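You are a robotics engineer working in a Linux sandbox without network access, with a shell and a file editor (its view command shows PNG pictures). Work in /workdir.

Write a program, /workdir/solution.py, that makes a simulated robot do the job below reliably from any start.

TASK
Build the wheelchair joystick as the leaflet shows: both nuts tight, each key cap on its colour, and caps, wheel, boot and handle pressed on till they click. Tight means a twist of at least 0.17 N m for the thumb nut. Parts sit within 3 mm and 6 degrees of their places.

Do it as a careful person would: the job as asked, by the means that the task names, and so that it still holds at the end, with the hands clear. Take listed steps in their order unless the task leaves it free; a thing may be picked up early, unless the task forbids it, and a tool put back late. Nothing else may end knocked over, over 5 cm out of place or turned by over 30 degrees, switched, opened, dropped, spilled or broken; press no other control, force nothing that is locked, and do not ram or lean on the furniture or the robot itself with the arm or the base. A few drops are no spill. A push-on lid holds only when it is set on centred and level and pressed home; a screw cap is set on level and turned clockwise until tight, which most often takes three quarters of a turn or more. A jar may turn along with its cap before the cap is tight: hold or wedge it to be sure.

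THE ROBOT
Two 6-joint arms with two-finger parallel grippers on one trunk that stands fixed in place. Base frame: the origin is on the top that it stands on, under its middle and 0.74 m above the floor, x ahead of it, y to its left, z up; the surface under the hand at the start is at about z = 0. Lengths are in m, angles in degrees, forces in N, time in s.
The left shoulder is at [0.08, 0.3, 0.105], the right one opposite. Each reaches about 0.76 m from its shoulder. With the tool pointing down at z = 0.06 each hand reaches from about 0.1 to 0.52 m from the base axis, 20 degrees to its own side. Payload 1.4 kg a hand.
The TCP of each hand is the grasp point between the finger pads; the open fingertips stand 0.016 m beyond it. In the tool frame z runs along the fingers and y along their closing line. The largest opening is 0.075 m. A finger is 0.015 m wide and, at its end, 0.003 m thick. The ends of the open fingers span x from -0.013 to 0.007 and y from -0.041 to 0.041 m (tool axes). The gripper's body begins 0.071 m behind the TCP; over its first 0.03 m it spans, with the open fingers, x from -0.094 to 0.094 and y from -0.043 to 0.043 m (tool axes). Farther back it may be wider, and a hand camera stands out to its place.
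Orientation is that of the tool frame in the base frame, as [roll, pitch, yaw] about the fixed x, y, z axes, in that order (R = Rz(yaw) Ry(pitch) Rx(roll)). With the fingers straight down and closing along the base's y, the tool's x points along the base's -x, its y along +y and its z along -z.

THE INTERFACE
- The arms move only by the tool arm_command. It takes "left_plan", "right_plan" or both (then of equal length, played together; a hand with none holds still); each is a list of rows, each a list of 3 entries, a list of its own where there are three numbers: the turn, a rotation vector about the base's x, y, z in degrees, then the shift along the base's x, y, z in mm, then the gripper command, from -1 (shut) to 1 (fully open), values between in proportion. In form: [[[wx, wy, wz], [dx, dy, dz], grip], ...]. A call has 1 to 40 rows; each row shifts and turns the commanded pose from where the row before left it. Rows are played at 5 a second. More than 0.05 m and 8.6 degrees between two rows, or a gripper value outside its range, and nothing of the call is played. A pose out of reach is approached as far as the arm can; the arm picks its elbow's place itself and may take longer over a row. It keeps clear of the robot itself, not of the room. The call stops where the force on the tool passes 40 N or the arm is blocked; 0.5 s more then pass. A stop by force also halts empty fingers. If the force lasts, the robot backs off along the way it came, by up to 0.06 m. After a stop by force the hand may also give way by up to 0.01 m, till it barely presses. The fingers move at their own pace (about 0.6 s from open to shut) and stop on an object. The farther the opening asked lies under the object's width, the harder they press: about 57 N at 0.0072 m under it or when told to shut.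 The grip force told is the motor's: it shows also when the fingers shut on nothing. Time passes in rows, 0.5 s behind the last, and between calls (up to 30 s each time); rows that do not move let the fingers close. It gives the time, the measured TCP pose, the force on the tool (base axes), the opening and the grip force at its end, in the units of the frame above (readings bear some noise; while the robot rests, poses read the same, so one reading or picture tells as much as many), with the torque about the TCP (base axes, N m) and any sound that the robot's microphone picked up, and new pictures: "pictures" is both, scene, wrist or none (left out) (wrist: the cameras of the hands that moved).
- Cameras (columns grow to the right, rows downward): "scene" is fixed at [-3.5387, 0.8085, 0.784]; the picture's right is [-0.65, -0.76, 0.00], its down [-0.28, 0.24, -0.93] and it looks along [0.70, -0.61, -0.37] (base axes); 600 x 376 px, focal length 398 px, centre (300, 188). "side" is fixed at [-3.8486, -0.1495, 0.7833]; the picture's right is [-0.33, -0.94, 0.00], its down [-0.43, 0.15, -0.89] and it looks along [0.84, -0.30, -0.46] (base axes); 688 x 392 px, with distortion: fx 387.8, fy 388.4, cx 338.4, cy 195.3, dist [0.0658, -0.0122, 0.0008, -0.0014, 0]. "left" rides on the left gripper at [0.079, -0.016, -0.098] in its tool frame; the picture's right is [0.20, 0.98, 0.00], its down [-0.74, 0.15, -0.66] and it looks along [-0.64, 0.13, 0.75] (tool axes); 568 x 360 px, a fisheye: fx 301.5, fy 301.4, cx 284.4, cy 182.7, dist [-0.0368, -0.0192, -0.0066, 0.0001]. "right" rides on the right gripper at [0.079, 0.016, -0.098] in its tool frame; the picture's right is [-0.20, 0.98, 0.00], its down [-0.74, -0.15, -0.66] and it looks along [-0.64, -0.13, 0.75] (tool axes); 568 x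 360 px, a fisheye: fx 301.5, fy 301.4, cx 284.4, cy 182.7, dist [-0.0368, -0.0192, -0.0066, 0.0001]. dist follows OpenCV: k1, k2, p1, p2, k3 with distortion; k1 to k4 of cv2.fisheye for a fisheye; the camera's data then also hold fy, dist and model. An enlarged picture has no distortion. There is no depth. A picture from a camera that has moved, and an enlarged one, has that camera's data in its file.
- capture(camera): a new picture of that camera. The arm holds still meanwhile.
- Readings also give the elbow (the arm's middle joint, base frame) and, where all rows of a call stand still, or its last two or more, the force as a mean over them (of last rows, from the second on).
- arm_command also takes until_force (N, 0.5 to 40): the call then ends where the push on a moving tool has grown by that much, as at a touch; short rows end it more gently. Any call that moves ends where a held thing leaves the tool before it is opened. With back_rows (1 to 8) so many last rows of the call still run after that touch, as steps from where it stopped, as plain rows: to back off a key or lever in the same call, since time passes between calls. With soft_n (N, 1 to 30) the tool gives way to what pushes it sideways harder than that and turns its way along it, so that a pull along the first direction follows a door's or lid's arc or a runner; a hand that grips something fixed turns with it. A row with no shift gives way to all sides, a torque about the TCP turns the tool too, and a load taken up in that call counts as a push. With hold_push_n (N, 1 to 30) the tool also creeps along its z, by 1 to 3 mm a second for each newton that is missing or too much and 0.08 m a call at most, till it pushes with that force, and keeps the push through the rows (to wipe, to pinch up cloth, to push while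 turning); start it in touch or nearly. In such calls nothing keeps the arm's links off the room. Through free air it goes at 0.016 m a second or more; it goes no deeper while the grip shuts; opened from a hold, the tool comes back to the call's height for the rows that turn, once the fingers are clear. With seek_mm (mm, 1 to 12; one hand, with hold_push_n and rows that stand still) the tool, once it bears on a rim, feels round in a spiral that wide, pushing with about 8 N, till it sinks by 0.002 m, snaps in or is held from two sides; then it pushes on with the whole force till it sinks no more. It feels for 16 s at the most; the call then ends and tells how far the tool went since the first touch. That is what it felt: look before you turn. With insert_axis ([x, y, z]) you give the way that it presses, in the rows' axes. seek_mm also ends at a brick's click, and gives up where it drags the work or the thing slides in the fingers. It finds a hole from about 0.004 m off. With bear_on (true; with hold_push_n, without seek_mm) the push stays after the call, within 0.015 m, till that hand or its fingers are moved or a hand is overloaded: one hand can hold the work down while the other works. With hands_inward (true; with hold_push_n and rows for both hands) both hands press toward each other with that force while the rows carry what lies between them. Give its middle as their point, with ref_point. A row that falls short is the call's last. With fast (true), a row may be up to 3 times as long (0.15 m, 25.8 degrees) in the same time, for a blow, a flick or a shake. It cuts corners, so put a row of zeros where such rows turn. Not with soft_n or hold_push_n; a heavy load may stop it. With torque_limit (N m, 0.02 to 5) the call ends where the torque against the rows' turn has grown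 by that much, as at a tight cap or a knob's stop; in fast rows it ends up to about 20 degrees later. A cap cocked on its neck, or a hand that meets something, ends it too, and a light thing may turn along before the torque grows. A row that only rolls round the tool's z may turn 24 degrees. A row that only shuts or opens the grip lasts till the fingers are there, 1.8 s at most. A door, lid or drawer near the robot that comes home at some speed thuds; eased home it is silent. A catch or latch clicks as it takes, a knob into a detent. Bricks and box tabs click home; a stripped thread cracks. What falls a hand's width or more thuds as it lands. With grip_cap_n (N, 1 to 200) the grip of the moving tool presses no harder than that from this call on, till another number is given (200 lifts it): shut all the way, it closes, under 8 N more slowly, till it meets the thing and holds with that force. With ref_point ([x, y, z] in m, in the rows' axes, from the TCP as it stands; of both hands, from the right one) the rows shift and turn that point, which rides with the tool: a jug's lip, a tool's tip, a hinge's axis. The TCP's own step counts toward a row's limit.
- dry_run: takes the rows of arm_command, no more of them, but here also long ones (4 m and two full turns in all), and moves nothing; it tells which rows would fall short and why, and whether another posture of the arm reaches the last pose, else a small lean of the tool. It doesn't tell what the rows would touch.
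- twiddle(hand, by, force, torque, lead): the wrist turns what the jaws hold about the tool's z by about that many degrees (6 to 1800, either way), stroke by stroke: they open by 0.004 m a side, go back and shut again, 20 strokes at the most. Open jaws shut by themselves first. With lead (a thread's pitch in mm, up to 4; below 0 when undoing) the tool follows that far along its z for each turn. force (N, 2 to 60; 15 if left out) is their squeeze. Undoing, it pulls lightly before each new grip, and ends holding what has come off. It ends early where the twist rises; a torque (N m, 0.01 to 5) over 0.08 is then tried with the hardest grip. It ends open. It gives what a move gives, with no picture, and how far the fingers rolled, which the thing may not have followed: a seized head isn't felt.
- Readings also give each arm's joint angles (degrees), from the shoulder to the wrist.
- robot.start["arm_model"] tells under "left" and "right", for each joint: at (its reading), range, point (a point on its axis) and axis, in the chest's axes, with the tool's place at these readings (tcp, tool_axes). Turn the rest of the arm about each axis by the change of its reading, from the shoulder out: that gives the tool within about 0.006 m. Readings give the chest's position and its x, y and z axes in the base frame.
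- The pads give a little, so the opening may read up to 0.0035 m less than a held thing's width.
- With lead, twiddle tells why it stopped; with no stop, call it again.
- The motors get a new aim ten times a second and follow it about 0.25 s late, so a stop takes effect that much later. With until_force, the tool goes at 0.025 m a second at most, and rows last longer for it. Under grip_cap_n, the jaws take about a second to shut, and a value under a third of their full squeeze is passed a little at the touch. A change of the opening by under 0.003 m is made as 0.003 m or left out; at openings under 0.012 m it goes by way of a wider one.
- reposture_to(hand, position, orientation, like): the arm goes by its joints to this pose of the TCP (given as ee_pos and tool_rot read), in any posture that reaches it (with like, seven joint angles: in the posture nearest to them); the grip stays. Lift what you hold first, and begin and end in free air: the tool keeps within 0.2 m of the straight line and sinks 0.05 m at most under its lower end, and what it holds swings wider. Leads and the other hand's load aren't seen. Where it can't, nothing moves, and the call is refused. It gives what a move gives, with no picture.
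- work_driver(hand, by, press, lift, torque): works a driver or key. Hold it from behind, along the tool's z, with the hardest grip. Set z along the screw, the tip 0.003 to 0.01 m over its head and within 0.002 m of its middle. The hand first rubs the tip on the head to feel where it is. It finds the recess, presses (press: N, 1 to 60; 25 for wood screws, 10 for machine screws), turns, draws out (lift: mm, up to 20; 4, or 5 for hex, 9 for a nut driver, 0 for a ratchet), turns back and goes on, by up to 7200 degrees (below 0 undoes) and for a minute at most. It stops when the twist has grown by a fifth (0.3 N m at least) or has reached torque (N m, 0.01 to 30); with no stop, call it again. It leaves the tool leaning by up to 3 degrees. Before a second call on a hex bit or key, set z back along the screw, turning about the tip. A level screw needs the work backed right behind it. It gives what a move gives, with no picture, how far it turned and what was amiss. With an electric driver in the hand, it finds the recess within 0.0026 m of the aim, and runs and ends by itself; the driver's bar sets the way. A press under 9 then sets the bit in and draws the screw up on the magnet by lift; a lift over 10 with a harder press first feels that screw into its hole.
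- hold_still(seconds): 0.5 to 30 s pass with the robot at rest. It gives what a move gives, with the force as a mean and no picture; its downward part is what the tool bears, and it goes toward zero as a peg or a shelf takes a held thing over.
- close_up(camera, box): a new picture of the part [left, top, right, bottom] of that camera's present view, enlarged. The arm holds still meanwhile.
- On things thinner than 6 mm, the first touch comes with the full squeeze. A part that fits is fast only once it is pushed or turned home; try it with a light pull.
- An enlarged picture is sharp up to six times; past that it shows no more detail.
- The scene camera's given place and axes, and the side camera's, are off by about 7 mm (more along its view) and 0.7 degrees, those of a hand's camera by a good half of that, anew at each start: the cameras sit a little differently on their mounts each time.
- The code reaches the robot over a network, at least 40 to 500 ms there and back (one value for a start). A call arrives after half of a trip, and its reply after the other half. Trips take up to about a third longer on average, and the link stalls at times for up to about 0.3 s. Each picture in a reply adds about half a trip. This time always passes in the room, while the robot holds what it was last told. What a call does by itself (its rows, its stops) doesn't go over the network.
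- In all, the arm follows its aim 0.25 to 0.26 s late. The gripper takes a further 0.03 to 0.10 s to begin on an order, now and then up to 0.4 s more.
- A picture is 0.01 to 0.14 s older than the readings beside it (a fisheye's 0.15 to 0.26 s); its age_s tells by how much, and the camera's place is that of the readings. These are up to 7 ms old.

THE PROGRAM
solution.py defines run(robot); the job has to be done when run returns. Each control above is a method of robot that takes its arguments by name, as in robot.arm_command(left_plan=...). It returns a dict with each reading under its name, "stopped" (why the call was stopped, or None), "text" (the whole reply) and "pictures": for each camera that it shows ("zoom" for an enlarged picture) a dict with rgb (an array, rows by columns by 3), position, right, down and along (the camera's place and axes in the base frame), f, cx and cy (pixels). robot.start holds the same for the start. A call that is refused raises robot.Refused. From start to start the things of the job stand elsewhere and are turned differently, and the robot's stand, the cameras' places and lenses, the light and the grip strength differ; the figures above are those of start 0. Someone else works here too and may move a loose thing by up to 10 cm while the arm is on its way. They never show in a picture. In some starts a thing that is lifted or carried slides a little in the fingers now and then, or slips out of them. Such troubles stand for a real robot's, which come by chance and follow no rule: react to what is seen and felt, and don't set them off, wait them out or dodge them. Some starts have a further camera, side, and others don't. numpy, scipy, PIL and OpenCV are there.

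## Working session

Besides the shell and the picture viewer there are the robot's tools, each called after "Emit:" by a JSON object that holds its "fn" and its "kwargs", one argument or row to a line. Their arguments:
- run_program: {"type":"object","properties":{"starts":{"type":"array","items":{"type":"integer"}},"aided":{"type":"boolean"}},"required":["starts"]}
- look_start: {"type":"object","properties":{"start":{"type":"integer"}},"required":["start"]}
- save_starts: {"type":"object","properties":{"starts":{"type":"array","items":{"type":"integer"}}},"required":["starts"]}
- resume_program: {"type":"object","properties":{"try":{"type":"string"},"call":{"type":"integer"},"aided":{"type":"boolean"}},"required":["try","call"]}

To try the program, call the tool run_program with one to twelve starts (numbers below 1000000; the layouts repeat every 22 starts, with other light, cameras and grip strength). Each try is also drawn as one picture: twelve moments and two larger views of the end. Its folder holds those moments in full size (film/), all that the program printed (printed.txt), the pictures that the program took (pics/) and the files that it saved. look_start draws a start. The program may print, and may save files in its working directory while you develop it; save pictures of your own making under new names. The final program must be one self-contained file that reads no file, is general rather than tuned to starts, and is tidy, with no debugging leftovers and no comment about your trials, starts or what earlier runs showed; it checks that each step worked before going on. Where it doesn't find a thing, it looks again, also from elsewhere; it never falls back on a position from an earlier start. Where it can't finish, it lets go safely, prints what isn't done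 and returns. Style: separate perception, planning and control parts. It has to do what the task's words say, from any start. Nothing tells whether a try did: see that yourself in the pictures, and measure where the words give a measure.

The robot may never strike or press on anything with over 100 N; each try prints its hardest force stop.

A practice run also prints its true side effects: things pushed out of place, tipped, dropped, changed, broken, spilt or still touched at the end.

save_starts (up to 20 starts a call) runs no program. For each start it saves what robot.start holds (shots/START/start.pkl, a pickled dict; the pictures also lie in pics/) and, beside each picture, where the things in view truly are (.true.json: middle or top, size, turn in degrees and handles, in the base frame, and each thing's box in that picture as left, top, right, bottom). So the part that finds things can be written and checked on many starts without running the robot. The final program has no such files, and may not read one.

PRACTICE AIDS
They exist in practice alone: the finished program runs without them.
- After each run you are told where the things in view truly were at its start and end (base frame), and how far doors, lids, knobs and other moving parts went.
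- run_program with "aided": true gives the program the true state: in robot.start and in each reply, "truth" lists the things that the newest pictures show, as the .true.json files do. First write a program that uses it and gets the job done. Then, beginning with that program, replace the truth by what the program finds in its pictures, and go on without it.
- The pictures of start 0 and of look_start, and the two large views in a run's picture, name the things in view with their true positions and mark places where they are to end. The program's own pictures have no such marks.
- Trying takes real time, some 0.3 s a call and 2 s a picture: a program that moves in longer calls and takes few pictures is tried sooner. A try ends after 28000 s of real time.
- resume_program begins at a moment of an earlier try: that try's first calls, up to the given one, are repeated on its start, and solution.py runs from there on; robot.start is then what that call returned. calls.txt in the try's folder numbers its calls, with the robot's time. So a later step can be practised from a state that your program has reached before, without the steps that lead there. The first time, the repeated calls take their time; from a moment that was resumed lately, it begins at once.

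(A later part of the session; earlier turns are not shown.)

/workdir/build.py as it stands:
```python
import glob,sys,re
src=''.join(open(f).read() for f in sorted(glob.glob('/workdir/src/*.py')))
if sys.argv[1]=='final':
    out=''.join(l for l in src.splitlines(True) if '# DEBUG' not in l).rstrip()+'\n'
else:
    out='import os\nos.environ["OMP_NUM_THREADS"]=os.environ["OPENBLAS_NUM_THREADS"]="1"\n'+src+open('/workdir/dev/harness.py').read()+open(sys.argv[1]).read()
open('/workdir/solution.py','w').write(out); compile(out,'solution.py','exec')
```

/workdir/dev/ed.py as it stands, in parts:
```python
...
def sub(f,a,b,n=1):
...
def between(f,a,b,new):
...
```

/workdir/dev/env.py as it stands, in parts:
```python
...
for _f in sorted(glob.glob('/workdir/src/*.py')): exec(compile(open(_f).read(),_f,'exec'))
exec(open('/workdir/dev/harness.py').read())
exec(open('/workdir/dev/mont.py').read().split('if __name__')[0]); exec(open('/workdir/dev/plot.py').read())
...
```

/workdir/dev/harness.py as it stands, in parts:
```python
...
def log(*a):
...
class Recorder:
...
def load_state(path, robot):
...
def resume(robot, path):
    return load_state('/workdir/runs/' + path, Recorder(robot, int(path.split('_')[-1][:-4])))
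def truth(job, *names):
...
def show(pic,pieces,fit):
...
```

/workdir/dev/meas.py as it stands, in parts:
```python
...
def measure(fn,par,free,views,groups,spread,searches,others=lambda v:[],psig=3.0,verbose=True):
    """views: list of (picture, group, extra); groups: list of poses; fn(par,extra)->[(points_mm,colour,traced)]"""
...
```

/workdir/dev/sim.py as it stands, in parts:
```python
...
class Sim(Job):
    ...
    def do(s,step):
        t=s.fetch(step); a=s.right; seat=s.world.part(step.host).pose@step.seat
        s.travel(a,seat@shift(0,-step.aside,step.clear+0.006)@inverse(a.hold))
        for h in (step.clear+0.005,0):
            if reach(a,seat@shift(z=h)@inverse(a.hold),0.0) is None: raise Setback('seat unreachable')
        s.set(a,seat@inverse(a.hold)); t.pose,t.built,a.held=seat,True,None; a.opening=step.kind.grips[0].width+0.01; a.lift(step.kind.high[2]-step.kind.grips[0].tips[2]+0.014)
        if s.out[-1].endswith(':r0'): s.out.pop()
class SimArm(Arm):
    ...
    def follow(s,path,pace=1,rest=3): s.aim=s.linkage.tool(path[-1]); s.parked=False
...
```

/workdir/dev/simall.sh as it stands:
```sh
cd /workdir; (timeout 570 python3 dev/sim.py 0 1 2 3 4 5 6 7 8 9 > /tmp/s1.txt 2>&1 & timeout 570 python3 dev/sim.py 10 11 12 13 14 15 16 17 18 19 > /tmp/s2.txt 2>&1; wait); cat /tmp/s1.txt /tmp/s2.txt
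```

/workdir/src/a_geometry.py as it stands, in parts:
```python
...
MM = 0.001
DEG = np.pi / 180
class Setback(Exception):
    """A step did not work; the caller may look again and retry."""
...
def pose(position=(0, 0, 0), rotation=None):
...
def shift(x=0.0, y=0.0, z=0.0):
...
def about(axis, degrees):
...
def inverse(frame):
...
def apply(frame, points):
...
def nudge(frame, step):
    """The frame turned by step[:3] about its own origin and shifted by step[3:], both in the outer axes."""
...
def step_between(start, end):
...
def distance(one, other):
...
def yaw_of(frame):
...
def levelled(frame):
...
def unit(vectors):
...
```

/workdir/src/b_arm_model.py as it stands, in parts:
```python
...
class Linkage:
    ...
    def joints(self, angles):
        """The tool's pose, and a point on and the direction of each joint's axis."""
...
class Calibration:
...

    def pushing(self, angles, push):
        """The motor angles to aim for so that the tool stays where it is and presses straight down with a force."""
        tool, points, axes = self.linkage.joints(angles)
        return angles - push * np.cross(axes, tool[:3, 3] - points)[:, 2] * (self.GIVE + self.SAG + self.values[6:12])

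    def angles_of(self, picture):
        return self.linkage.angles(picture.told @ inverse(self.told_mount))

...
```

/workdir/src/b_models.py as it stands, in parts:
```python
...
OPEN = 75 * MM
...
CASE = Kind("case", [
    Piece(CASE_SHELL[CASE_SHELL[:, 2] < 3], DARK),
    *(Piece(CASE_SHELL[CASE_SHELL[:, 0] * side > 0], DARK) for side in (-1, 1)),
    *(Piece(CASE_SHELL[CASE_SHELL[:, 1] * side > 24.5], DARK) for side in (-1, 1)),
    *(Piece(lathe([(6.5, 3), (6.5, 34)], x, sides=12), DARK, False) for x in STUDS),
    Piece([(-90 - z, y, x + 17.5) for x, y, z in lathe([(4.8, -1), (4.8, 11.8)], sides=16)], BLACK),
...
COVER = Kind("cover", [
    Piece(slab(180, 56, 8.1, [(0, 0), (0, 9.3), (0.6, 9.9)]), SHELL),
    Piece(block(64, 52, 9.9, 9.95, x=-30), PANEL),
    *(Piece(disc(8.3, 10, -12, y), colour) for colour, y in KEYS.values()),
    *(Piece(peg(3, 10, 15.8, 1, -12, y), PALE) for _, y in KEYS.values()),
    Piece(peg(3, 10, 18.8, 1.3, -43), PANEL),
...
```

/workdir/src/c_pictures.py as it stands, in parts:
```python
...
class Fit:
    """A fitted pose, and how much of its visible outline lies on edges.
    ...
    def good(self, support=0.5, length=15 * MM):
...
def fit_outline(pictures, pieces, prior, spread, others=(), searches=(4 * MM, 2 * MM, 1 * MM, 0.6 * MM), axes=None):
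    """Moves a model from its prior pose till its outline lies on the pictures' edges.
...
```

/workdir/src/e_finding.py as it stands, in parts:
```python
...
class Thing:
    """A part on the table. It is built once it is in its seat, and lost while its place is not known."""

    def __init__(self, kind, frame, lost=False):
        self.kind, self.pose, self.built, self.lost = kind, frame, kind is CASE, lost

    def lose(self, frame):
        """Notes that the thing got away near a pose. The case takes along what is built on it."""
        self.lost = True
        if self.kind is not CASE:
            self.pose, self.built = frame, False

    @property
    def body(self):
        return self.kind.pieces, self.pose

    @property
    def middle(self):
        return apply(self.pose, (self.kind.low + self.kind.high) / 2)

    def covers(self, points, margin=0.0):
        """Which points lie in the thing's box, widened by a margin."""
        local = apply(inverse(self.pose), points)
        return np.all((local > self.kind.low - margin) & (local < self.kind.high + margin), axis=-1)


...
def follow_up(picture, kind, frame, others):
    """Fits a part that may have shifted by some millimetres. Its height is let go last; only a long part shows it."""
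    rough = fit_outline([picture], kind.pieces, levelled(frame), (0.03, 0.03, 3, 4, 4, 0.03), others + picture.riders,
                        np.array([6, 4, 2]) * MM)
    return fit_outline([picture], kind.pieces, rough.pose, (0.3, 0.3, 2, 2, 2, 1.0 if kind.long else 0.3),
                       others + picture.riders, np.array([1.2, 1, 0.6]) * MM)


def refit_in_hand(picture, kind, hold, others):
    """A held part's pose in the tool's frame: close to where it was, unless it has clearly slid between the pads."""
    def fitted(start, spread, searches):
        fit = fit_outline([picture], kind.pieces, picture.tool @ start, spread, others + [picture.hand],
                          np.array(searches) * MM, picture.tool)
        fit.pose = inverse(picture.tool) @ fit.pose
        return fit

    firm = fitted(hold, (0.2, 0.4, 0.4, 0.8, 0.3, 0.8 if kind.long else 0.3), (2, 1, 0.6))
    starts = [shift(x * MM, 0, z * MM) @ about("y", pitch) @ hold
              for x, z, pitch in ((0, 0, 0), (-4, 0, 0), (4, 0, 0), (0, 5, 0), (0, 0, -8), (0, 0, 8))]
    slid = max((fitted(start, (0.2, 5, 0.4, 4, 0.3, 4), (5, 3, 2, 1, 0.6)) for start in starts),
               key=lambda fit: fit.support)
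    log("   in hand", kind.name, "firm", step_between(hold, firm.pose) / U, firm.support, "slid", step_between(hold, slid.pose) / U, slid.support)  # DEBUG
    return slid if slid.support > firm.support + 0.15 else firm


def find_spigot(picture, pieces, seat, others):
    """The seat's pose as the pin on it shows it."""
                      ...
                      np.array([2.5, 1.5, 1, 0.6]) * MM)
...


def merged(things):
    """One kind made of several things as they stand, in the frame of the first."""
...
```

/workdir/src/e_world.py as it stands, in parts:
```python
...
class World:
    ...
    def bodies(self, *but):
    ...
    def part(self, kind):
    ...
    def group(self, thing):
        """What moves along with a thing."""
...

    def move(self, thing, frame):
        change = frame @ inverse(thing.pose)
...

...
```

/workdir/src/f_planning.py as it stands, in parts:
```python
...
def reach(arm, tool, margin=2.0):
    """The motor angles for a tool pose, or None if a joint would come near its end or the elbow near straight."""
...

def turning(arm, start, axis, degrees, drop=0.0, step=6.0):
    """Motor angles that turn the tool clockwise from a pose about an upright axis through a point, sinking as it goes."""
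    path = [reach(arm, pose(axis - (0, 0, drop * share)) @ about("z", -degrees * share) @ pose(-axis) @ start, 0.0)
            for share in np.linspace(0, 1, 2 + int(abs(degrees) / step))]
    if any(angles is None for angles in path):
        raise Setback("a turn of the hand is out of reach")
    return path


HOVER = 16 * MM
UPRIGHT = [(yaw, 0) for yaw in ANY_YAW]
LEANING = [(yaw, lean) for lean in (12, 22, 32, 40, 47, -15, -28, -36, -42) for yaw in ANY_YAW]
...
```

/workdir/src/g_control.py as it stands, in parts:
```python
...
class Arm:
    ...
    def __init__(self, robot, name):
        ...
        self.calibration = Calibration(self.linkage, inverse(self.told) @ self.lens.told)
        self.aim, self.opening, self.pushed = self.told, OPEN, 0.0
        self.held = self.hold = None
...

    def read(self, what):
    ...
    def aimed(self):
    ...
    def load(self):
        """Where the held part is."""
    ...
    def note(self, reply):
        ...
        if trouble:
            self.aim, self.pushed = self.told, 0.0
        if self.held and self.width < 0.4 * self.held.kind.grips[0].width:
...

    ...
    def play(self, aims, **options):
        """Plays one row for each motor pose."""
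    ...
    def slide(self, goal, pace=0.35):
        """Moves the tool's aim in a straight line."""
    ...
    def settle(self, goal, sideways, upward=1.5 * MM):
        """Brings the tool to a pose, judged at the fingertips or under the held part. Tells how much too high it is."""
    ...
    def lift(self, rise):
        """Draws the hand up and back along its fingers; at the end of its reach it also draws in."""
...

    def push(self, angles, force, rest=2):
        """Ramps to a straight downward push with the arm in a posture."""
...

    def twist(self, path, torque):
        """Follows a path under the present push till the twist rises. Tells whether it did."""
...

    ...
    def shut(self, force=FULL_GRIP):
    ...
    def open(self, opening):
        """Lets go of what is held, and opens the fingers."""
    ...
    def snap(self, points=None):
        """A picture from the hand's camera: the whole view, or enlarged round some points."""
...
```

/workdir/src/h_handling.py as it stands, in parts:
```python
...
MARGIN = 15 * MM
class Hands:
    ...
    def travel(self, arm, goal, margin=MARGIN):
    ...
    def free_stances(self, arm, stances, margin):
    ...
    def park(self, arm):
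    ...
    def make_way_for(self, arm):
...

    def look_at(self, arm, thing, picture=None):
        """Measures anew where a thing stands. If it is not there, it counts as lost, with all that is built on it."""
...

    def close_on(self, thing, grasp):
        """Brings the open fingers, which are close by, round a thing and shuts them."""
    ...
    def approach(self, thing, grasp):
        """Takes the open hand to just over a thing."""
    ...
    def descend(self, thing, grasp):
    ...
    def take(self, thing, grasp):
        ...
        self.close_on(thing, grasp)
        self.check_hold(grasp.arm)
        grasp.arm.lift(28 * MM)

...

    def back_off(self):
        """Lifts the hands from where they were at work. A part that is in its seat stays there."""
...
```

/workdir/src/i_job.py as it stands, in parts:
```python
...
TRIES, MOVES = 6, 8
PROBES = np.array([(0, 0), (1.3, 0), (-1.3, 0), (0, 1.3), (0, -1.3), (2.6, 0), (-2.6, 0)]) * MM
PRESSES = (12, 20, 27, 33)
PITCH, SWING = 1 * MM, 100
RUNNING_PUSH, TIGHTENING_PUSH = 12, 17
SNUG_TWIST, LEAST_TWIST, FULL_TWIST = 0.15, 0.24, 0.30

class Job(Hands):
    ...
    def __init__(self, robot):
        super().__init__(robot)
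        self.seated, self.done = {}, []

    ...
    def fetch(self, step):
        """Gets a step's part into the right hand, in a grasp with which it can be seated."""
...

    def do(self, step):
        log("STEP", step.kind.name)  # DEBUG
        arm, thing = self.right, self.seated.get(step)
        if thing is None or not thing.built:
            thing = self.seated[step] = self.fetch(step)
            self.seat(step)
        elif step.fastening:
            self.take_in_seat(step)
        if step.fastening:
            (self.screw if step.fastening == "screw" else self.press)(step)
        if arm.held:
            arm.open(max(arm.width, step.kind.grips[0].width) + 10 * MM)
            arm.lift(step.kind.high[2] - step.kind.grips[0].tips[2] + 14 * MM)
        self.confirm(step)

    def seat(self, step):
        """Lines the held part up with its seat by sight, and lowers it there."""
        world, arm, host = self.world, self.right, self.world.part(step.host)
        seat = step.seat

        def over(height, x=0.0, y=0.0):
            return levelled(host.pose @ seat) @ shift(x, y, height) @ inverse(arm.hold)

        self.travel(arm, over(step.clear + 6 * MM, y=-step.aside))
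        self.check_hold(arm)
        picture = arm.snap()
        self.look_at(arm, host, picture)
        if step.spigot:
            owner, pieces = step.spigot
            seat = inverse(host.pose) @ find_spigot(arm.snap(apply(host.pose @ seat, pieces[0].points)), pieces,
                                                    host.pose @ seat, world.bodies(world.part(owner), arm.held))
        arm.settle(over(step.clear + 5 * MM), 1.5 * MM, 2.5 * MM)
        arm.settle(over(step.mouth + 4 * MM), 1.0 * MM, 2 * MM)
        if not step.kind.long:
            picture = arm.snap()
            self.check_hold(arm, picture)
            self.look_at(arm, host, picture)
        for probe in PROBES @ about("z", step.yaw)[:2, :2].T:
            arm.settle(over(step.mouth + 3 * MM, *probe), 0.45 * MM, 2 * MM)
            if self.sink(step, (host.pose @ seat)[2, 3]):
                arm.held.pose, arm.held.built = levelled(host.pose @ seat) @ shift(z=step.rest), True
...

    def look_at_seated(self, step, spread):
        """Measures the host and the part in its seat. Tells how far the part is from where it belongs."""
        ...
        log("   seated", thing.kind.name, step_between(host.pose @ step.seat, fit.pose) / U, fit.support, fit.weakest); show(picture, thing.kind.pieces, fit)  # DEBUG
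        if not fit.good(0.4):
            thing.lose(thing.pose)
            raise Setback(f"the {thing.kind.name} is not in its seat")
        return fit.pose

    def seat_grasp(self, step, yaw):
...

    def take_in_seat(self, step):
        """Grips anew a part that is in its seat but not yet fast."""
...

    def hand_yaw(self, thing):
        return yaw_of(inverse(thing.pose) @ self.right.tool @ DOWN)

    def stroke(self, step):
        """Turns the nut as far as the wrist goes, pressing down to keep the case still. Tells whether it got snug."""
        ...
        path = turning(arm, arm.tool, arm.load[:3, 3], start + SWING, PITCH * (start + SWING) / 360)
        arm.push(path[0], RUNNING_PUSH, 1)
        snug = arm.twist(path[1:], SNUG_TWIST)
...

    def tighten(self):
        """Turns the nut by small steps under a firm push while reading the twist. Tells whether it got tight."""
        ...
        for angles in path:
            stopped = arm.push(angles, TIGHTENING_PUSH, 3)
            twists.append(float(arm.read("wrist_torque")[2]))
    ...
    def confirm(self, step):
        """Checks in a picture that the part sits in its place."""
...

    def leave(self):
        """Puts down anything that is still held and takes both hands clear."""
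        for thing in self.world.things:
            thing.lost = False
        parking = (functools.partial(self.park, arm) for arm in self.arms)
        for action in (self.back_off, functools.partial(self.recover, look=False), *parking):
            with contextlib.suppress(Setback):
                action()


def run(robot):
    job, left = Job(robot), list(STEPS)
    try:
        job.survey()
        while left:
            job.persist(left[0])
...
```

```bash
cd /workdir; for s in 1 3 4 6 9 15; do grep "REL" runs/031_start$s/log.txt | sed -n 2,3p | cut -c1-260; grep "seated stick" runs/031_start$s/log.txt; grep -h "spigot" runs/031_start$s/log.txt; done; ls runs/031_start3/ov_2[5-6]* runs/031_start3/ov_21* runs/031_start3/ov_302*
```

```text
[243]    REL [('stick unit', [30.4, 0.2, 47.0], 0.0, 0), ('circuit board', [-31.1, -0.9, 18.0], 0.0, 0)]
[767]    REL [('stick unit', [30.4, 0.2, 47.0], 0.0, 0), ('circuit board', [-31.8, -0.2, 18.0], 0.0, 0), ('joystick cover', [-0.7, -0.7, 44.0], 0.0, 0)]
[243]    seated stick unit [-0.14 -0.07 -0.42  0.49 -0.61  0.64] 0.820 0.560
[783]    spigot [ 0.43  0.02 -0.  ] 0.988 0.963 29.201
[211]    REL [('stick unit', [29.4, -0.4, 47.0], 0.0, 1), ('circuit board', [-30.8, 0.1, 18.0], 0.0, 0)]
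[302]    REL [('stick unit', [29.4, -0.4, 47.0], 0.0, 1), ('circuit board', [-31.6, 0.7, 18.0], 0.0, 0), ('joystick cover', [0.0, 0.0, 44.0], 0.0, 0)]
[211]    seated stick unit [0.19 0.03 0.21 0.33 0.01 0.19] 0.771 0.515
[317]    spigot [-0.32 -0.94 -0.  ] 0.815 0.691 23.990
[235]    REL [('stick unit', [30.5, 0.5, 47.0], -89.0, 0), ('circuit board', [-31.1, 0.2, 18.0], 1.0, 0)]
[296]    REL [('stick unit', [30.5, 0.5, 47.0], -89.0, 0), ('circuit board', [-31.1, 0.2, 18.0], 0.0, 0), ('joystick cover', [-0.7, -0.7, 44.0], 0.0, 0)]
[235]    seated stick unit [-0.12 -0.1   0.25  0.04  0.26  1.47] 0.814 0.554
[311]    spigot [ 0.37  0.16 -0.  ] 1.000 1.000 29.409
[448]    spigot [-0.08  0.89 -0.01] 1.000 1.000 29.218
[217]    REL [('stick unit', [28.6, 0.8, 47.0], 0.0, 0), ('key cap', [-49.3, 63.0, 6.0], 152.0, 0), ('circuit board', [-31.4, -0.4, 18.0], 0.0, 1)]
[246]    REL [('stick unit', [28.6, 0.8, 47.0], 0.0, 0), ('joystick cover', [-0.8, -0.6, 44.0], 0.0, 0), ('key cap', [-49.3, 63.0, 6.0], 152.0, 0), ('circuit board', [-31.4, -0.4, 18.0], 0.0, 1)]
[217]    seated stick unit [-0.18 -0.06 -0.48  0.14 -0.31  0.62] 0.762 0.468
[262]    spigot [-0.43 -0.22 -0.  ] 0.927 0.892 27.273
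[444]    spigot [-0.05 -0.86  0.  ] 0.951 0.870 28.073
[735]    spigot [ 0.67 -0.27  0.  ] 0.694 0.443 35.815
[265]    REL [('stick unit', [29.7, 1.4, 47.0], 1.0, 0), ('circuit board', [-30.4, 0.7, 18.0], 1.0, 0)]
[524]    REL [('stick unit', [29.7, -0.0, 47.0], 1.0, 0), ('circuit board', [-30.4, -0.7, 18.0], 1.0, 0), ('joystick cover', [-0.7, -0.7, 44.0], 0.0, 0)]
[265]    seated stick unit [-0.08  0.12  0.33 -0.01 -0.02  0.72] 0.861 0.721
[540]    spigot [ 0.19 -0.05  0.  ] 0.988 0.972 29.012
[673]    spigot [ 0.49  0.72 -0.  ] 1.000 1.000 29.328
[247]    REL [('stick unit', [30.1, 0.8, 47.0], 0.0, 0), ('circuit board', [-31.3, -0.2, 18.0], 0.0, 0)]
[593]    REL [('stick unit', [31.0, 1.1, 47.0], 0.0, 0), ('circuit board', [-31.6, 0.8, 18.0], 0.0, 0), ('joystick cover', [1.0, 0.3, 44.0], 0.0, 0)]
[247]    seated stick unit [-0.15 -0.06 -0.09  1.21 -0.11 -0.03] 0.801 0.597
[608]    spigot [-0.79  0.31 -0.  ] 0.763 0.532 22.349
[750]    spigot [ 0.32 -0.71 -0.  ] 0.915 0.776 26.871
[1110]    spigot [ 1.16 -0.15  0.01] 0.532 0.461 27.435
runs/031_start3/ov_211_19.jpg
runs/031_start3/ov_211_20.jpg
runs/031_start3/ov_217_21.jpg
runs/031_start3/ov_250_27.jpg
runs/031_start3/ov_251_28.jpg
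runs/031_start3/ov_302_29.jpg
```

```bash
cd /workdir; cat > /tmp/e.py <<'EOF'
exec(open('/workdir/dev/ed.py').read())
A='src/b_arm_model.py'
between(A,'    def pushing(','    def angles_of','''    def pushing(self, angles, force):
        """The motor angles to aim for so that the tool stays where it is and presses with a force vector."""
        tool, points, axes = self.linkage.joints(angles)
        return angles + np.cross(axes, tool[:3, 3] - points) @ force * (self.GIVE + self.SAG + self.values[6:12])

''')
F='src/e_finding.py'
sub(F,'''Its height is let go last; only a long part shows it."""''','''Its height and lean are let go last."""''')
sub(F,'(0.3, 0.3, 2, 2, 2, 1.0 if kind.long else 0.3),\n                       others + picture.riders, np.array([1.2, 1, 0.6]) * MM)','(0.3, 0.3, 2, 2, 2, 0.3), others + picture.riders,\n                       np.array([1.2, 1, 0.6]) * MM)')
between(F,'def refit_in_hand(','def find_spigot(','''def refit_in_hand(picture, kind, hold, others, lifted):
    """A held part's pose in the tool's frame.

    One camera cannot tell a small part's shift along the pads from a shift downward. But while the part stands on the
    table only the first can happen, and once it is lifted only the second; a big part may then also pitch.
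    """
    level = about("z", yaw_of(picture.tool @ about("z", 90)) - 90)
    big = kind.long or kind.high[2] > 30 * MM
    spread = (0.2, 4, 0.4, 1.5, 0.3, 3) if lifted and big else (0.2, 0.3, 0.4, 0.05, 0.3, 3) if lifted else (
        0.2, 0.3, 0.4, 1.5, 0.3, 0.1)

    def fitted(drop, pitch):
        start = nudge(picture.tool, np.r_[level[:3, 1] * pitch * DEG, 0, 0, -drop * MM]) @ hold
        fit = fit_outline([picture], kind.pieces, start, spread, others + [picture.hand],
                          np.array([3, 2, 1, 0.6]) * MM, level)
        fit.pose = inverse(picture.tool) @ fit.pose
        return fit

    firm = fitted(0, 0)
    starts = itertools.product((0, 5, 10, 15), (0, -6, 6) if big else (0,)) if lifted and firm.support < 0.85 else ()
    slid = max((fitted(*start) for start in starts), key=lambda fit: fit.merit, default=firm)
    log("   in hand", kind.name, "firm", step_between(hold, firm.pose) / U, firm.support, "slid", step_between(hold, slid.pose) / U, slid.support)  # DEBUG
    return slid if slid.good(max(firm.support + 0.15, 0.6)) else firm


''')
sub(F,'''    """A part on the table. It is built once it is in its seat, and lost while its place is not known."""

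    def __init__(self, kind, frame, lost=False):
        self.kind, self.pose, self.built, self.lost = kind, frame, kind is CASE, lost
''','''    """A part on the table.

    It is built once it is in its seat, fast once it has clicked or is tight, and lost while its place is not known.
    """

    def __init__(self, kind, frame, lost=False):
        self.kind, self.pose, self.built, self.fast, self.lost = kind, frame, kind is CASE, False, lost
''')
W='src/e_world.py'
sub(W,'''    def move(self, thing, frame):''','''    def sight(self, thing):
        """What a thing looks like, and the other things that may hide it. Under its cover the case is seen with all."""
        if thing.kind is CASE and self.part(COVER).built:
            return merged(self.built), self.built
        return thing.kind, [thing]

    def move(self, thing, frame):''')
sub(W,'"""What a thing looks like, and the other things that may hide it. Under its cover the case is seen with all."""','"""The shape by which a thing is seen, and the things in that shape: a covered case is seen with all on it."""')
P='src/f_planning.py'
between(P,'def turning(','HOVER =','''def turning(arm, start, axis, degrees, drop=0.0, step=6.0):
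    """Motor angles that turn the tool clockwise about an upright axis and sink it, as far as the arm reaches."""
    poses = (pose(axis - (0, 0, drop * share)) @ about("z", -degrees * share) @ pose(-axis) @ start
             for share in np.linspace(0, 1, 2 + int(abs(degrees) / step)))
    path = list(itertools.takewhile(lambda angles: angles is not None, (reach(arm, tool, 0.0) for tool in poses)))
    if len(path) < 2:
        raise Setback("a turn of the hand is out of reach")
    return path


''')
G='src/g_control.py'
sub(G,'self.aim, self.opening, self.pushed = self.told, OPEN, 0.0','self.aim, self.opening, self.pushed = self.told, OPEN, np.zeros(3)')
sub(G,'self.aim, self.pushed = self.told, 0.0','self.aim, self.pushed = self.told, np.zeros(3)')
between(G,'    def push(','    def twist(','''    def push(self, angles, force, rest=2, slant=0.0):
        """Ramps to a downward push with the arm in a posture. The slant is its sideways share, as a vector."""
        goal, rise = force * (np.array([0, 0, -1.0]) + slant), force + self.pushed[2]
        levels = np.linspace(self.pushed, goal, 2 + int(max(rise / 4, -rise / 8)))[1:]
        aims = [self.linkage.tool(self.calibration.pushing(angles, level)) for level in levels]
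        self.pushed = goal
        return self.play(aims + aims[-1:] * rest)

''')
H='src/h_handling.py'
between(H,'    def look_at(','    def close_on(','''    def measure(self, arm, thing, picture=None):
        """Where a thing stands by the hand's camera. If it is not there, it is lost, with all that is built on it."""
        picture = picture or arm.snap(apply(thing.pose, thing.kind.box))
        first, (shape, own) = self.world.group(thing)[0], self.world.sight(thing)
        fit = follow_up(picture, shape, shift(z=-first.pose[2, 3]) @ thing.pose, self.world.bodies(*own, arm.held))
        log("   look", thing.kind.name, step_between(thing.pose, fit.pose) / U, fit.support, fit.weakest, fit.length / MM, "z", fit.pose[2, 3] / MM); show(picture, shape.pieces, fit)  # DEBUG
        if not fit.good():
            first.lost = True
            raise Setback(f"the {thing.kind.name} is not where it was")
        return fit.pose

    def look_at(self, arm, thing, picture=None):
        self.world.move(thing, self.measure(arm, thing, picture))

    def check_hold(self, arm, picture=None, lifted=True):
        """Measures how the held part sits in the fingers."""
        picture, shape = picture or arm.snap(apply(arm.load, arm.held.kind.box)), self.world.sight(arm.held)[0]
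        fit = refit_in_hand(picture, shape, arm.hold, self.world.bodies(*self.world.group(arm.held)), lifted)
        show(picture, shape.pieces, Fit(picture.tool @ fit.pose))  # DEBUG
        if fit.good(0.35):
            arm.hold = fit.pose
            picture.load = shape.pieces, arm.hold

''')
sub(H,'''        self.check_hold(grasp.arm)
        grasp.arm.lift''','''        self.check_hold(grasp.arm, lifted=False)
        grasp.arm.lift''')
sub(H,'''    def back_off(self):''','''    def let_go(self, arm):
        """Lowers the held thing where the hand is, till it rests on something, and opens the fingers."""
        for _ in range(40):
            if arm.tool[2, 3] - arm.aimed[2, 3] > 5 * MM or arm.load[2, 3] < 1 * MM:
                break
            arm.slide(shift(z=-4 * MM) @ arm.aimed)
        arm.open(OPEN)
        arm.lift(0.06)

    def back_off(self):''')
J='src/i_job.py'
sub(J,'''PROBES = np.array([(0, 0), (1.3, 0), (-1.3, 0), (0, 1.3), (0, -1.3), (2.6, 0), (-2.6, 0)]) * MM
''','''PROBES = 1.2 * MM * np.array([(0, 0), (0, 1), (0, -1), (1, 0), (-1, 0), (1, 1), (-1, 1), (-1, -1), (1, -1),
                              (0, -2), (0, 2), (2, 0), (-2, 0)])
''')
sub(J,'self.seated, self.done = {}, []','self.seated = {}\n        self.done = []  # DEBUG')
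between(J,'    def do(','    def look_at_seated(','''    def do(self, step):
        log("STEP", step.kind.name)  # DEBUG
        arm, thing = self.right, self.seated.get(step)
        if thing is None or not thing.built:
            if step.kind.long:
                self.sight_host(step)
            thing = self.seated[step] = self.fetch(step)
            self.seat(step)
        else:
            self.return_to_seat(step)
        if step.fastening and not thing.fast:
            (self.screw if step.fastening == "screw" else self.press)(step)
            thing.fast = True
        if arm.held:
            arm.open(max(arm.width, step.kind.grips[0].width) + 10 * MM)
            arm.lift(step.kind.high[2] - step.kind.grips[0].tips[2] + 14 * MM)
        self.confirm(step)

    def come_beside(self, step, hold):
        """Takes the hand over a seat, and so far to one side that a held part does not hide it."""
        seat = levelled(self.world.part(step.host).pose @ step.seat)
        goals = [seat @ shift(0, side * step.aside, step.clear + 6 * MM) @ inverse(hold) for side in (-1, 1)]
        self.travel(self.right, next(self.free_stances(self.right, goals, MARGIN), goals[1]))

    def sight_host(self, step):
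        """Measures the host before a part is fetched that hides it. The hand comes the same way, for its backlash."""
        arm, host, tool = self.right, self.world.part(step.host), step.kind.grips[0].tool(step.yaw)
        self.make_way_for(arm)
        arm.opening = OPEN
        self.come_beside(step, inverse(tool) @ shift(z=-8 * MM))
        arm.slide(levelled(host.pose @ step.seat) @ shift(z=step.clear + 14 * MM) @ tool)
        self.look_at(arm, host, arm.snap())

    def seat(self, step):
        """Lines the held part up with its seat by sight, and lowers it there."""
        world, arm, host = self.world, self.right, self.world.part(step.host)
        seat = step.seat

        def over(height, x=0.0, y=0.0):
            return levelled(host.pose @ seat) @ shift(x, y, height) @ inverse(arm.hold)

        self.come_beside(step, arm.hold)
        self.check_hold(arm)
        seen = self.measure(arm, host, arm.snap())
        if not step.kind.long or distance(seen, host.pose) > 3 * MM or abs(yaw_of(inverse(seen) @ host.pose)) > 1:
            world.move(host, seen)
        if step.spigot:
            owner, pieces = step.spigot
            seat = inverse(host.pose) @ find_spigot(arm.snap(apply(host.pose @ seat, pieces[0].points)), pieces,
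                                                    host.pose @ seat, world.bodies(world.part(owner), arm.held))
        arm.settle(over(step.clear + 5 * MM), 1.5 * MM, 2.5 * MM)
        arm.settle(over(step.mouth + 4 * MM), 1.0 * MM, 2 * MM)
        picture = arm.snap()
        self.check_hold(arm, picture)
        if not step.kind.long:
            self.look_at(arm, host, picture)
        arm.sounds = ""
        for probe in PROBES @ about("z", step.yaw)[:2, :2].T:
            arm.settle(over(step.mouth + 3 * MM, *probe), 0.45 * MM, 2 * MM)
            if self.sink(step, (host.pose @ seat)[2, 3]):
                arm.held.pose, arm.held.built = levelled(host.pose @ seat) @ shift(z=step.rest), True
                return
            arm.slide(shift(z=over(step.mouth + 4 * MM)[2, 3] - arm.aimed[2, 3]) @ arm.aimed)
        arm.slide(shift(z=step.clear - step.mouth + 3 * MM) @ arm.aimed)
        raise Setback(f"the {step.kind.name} does not go into its seat")

    def sink(self, step, level):
        """Lowers the held part by stages. Where it sticks it is pushed lightly, and more firmly once it has entered.

        Tells whether it got to where it rests.
        """
        arm = self.right
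        stages = np.linspace(step.mouth + 3 * MM, step.rest - 0.5 * MM, 2 + int((step.mouth - step.rest) / (7 * MM)))
        for height in level + stages[1:]:
            arm.slide(shift(z=height - arm.load[2, 3]) @ arm.aimed, 0.15)
            log("   sunk to", (arm.load[2, 3] - level) / MM, "of", (height - level) / MM)  # DEBUG
            posture = arm.aim_angles
            for force in (4, 9):
                entered = arm.load[2, 3] < level + step.mouth - 3 * MM
                if (arm.load[2, 3] > height + 1.5 * MM and (entered or force == 4)
                        or force == 4 and height == level + stages[-1]):
                    arm.push(posture, force)
                    arm.push(posture, 0)
                    log("   felt", force, (arm.load[2, 3] - level) / MM)  # DEBUG
            if arm.load[2, 3] > height + 2.4 * MM and "snap" not in arm.sounds:
                return False
        return True

''')
sub(J,'''        if not fit.good(0.4):
            thing.lose(thing.pose)
''','''        if not fit.good(0.4):
            if not thing.fast:
                thing.lose(thing.pose)
''')
between(J,'    def take_in_seat(','    def hand_yaw(','''    def return_to_seat(self, step):
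        """Goes back to a part that is in its seat, and grips it anew if it is not yet fast."""
        thing, grasp = self.seated[step], self.seat_grasp(step, step.yaw)
        self.approach(thing, grasp)
        if step.fastening and not thing.fast:
            thing.pose = self.look_at_seated(step, (0.2, 0.2, 0.01, 1, 1, 1))
            self.descend(thing, grasp)
            self.close_on(thing, grasp)

    def press(self, step):
        """Pushes the held part down, harder by stages, till it has clicked."""
        arm = self.right
        arm.shut()
        posture = arm.angles
        for force in PRESSES:
            if arm.push(posture, force) or "snap" in arm.sounds:
                break
        arm.push(posture, 0)
        if "snap" not in arm.sounds:
            raise Setback(f"the {step.kind.name} did not click")

    def screw(self, step):
        """Runs the held nut down stroke by stroke till it is snug, then tightens it."""
        arm, nut, snug = self.right, self.seated[step], False
        slant = SLANT * unit((self.world.part(CASE).pose - nut.pose)[:3, 3] * (1, 1, 0))
        for _ in range(30):
            if snug and self.tighten(slant):
                return
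            snug = not snug and self.stroke(step, slant)
            arm.open(self.seat_grasp(step, 0).opening)
            arm.follow(turning(arm, arm.aimed, nut.pose[:3, 3], self.hand_yaw(nut) - (30 if snug else SWING)))
            nut.pose = levelled(self.look_at_seated(step, (0.2, 0.2, 0.01, 1.5, 1.5, 0.1)))
            self.close_on(nut, self.seat_grasp(step, self.hand_yaw(nut) - 3))
        raise Setback("the nut does not get tight")

''')
sub(J,'def stroke(self, step):','def stroke(self, step, slant):')
sub(J,'arm.push(path[0], RUNNING_PUSH, 1)','arm.push(path[0], RUNNING_PUSH, 1, slant)')
sub(J,'def tighten(self):','def tighten(self, slant):')
sub(J,'arm.push(angles, TIGHTENING_PUSH, 3)','arm.push(angles, TIGHTENING_PUSH, 3, slant)')
sub(J,'RUNNING_PUSH, TIGHTENING_PUSH = 12, 17','RUNNING_PUSH, TIGHTENING_PUSH = 12, 17\nSLANT = 0.15  # The push on a nut slants toward the middle of the case, which would tip under a push on its end.')
between(J,'    def leave(','def run(','''    def leave(self):
        """Puts down anything that is still held and takes both hands clear."""
        for thing in self.world.things:
            thing.lost = False
        for action in (self.back_off, functools.partial(self.recover, look=False)):
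            with contextlib.suppress(Setback):
                action()
        for arm in self.arms:
            with contextlib.suppress(Setback):
                if arm.held:
                    self.let_go(arm)
                self.park(arm)


''')
sub('dev/sim.py',"s.travel(a,seat@shift(0,-step.aside,step.clear+0.006)@inverse(a.hold))","s.come_beside(step,a.hold)")
sub('dev/sim.py',"        t=s.fetch(step);","        if step.kind.long: s.right.opening=OPEN; s.make_way_for(s.right); s.come_beside(step, inverse(step.kind.grips[0].tool(0)) @ shift(z=-8 * MM))\n        t=s.fetch(step);")
sub('dev/harness.py',"    return load_state('/workdir/runs/' + path, Recorder(robot, int(path.split('_')[-1][:-4])))","""    job = load_state('/workdir/runs/' + path, Recorder(robot, int(path.split('_')[-1][:-4])))
    for a in job.arms: a.pushed = np.zeros(3)
    for t in job.world.things: t.__dict__.setdefault('fast', False)
    return job""")
EOF
python3 /tmp/e.py; python3 dev/sim.py 18; ls runs/031_start6/state_* runs/031_start15/state_* runs/031_start4/state_*; sh dev/mk.sh "'031_start6/state_754.pkl'"
```

```text
18 ok 25s bench(-12,0.29,0) case:r40>(-12,0.29) board:l0>(68,0.32) unit:l0>(68,0.30) cover:l0>(64,0.32) handle:r-15>(76,0.30) handle:r33>(76,0.30)
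runs/031_start15/state_1007.pkl
runs/031_start15/state_1053.pkl
runs/031_start15/state_1203.pkl
runs/031_start15/state_140.pkl
runs/031_start15/state_213.pkl
runs/031_start15/state_247.pkl
runs/031_start15/state_593.pkl
runs/031_start15/state_735.pkl
runs/031_start15/state_881.pkl
runs/031_start15/state_949.pkl
runs/031_start15/state_977.pkl
runs/031_start4/state_128.pkl
runs/031_start4/state_207.pkl
runs/031_start4/state_235.pkl
runs/031_start4/state_296.pkl
runs/031_start4/state_433.pkl
runs/031_start4/state_571.pkl
runs/031_start4/state_602.pkl
runs/031_start4/state_630.pkl
runs/031_start4/state_661.pkl
runs/031_start4/state_689.pkl
runs/031_start6/state_125.pkl
runs/031_start6/state_187.pkl
runs/031_start6/state_217.pkl
runs/031_start6/state_246.pkl
runs/031_start6/state_387.pkl
runs/031_start6/state_570.pkl
runs/031_start6/state_605.pkl
runs/031_start6/state_640.pkl
runs/031_start6/state_668.pkl
runs/031_start6/state_697.pkl
runs/031_start6/state_754.pkl
```

```bash
cd /workdir && ls && wc -l src/*.py && cat dev/mk.sh && grep -n "RESUME" solution.py | head
```

```text
build.py
dev
pics
runs
shots
solution.py
src
src_bak3
src_bak4
src_bak5
src_bak6
src_bak7
start0
   175 src/a_geometry.py
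   113 src/b_arm_model.py
   201 src/b_models.py
   214 src/c_pictures.py
   180 src/d_calibration.py
   265 src/e_finding.py
   117 src/e_world.py
   196 src/f_planning.py
   152 src/f_planning2.py
   180 src/g_control.py
   292 src/h_handling.py
   263 src/i_job.py
  2348 total
# usage: mk.sh RESUME COUNT
cd /workdir; (echo "RESUME, COUNT = ${1:-None}, ${2:-99}"; cat dev/x_full.py) > /tmp/x.py; python3 build.py /tmp/x.py
2446:RESUME, COUNT = '031_start6/state_754.pkl', 99
2454:    if RESUME:
2455:        job = resume(robot, RESUME)
2460:        if not RESUME:
```

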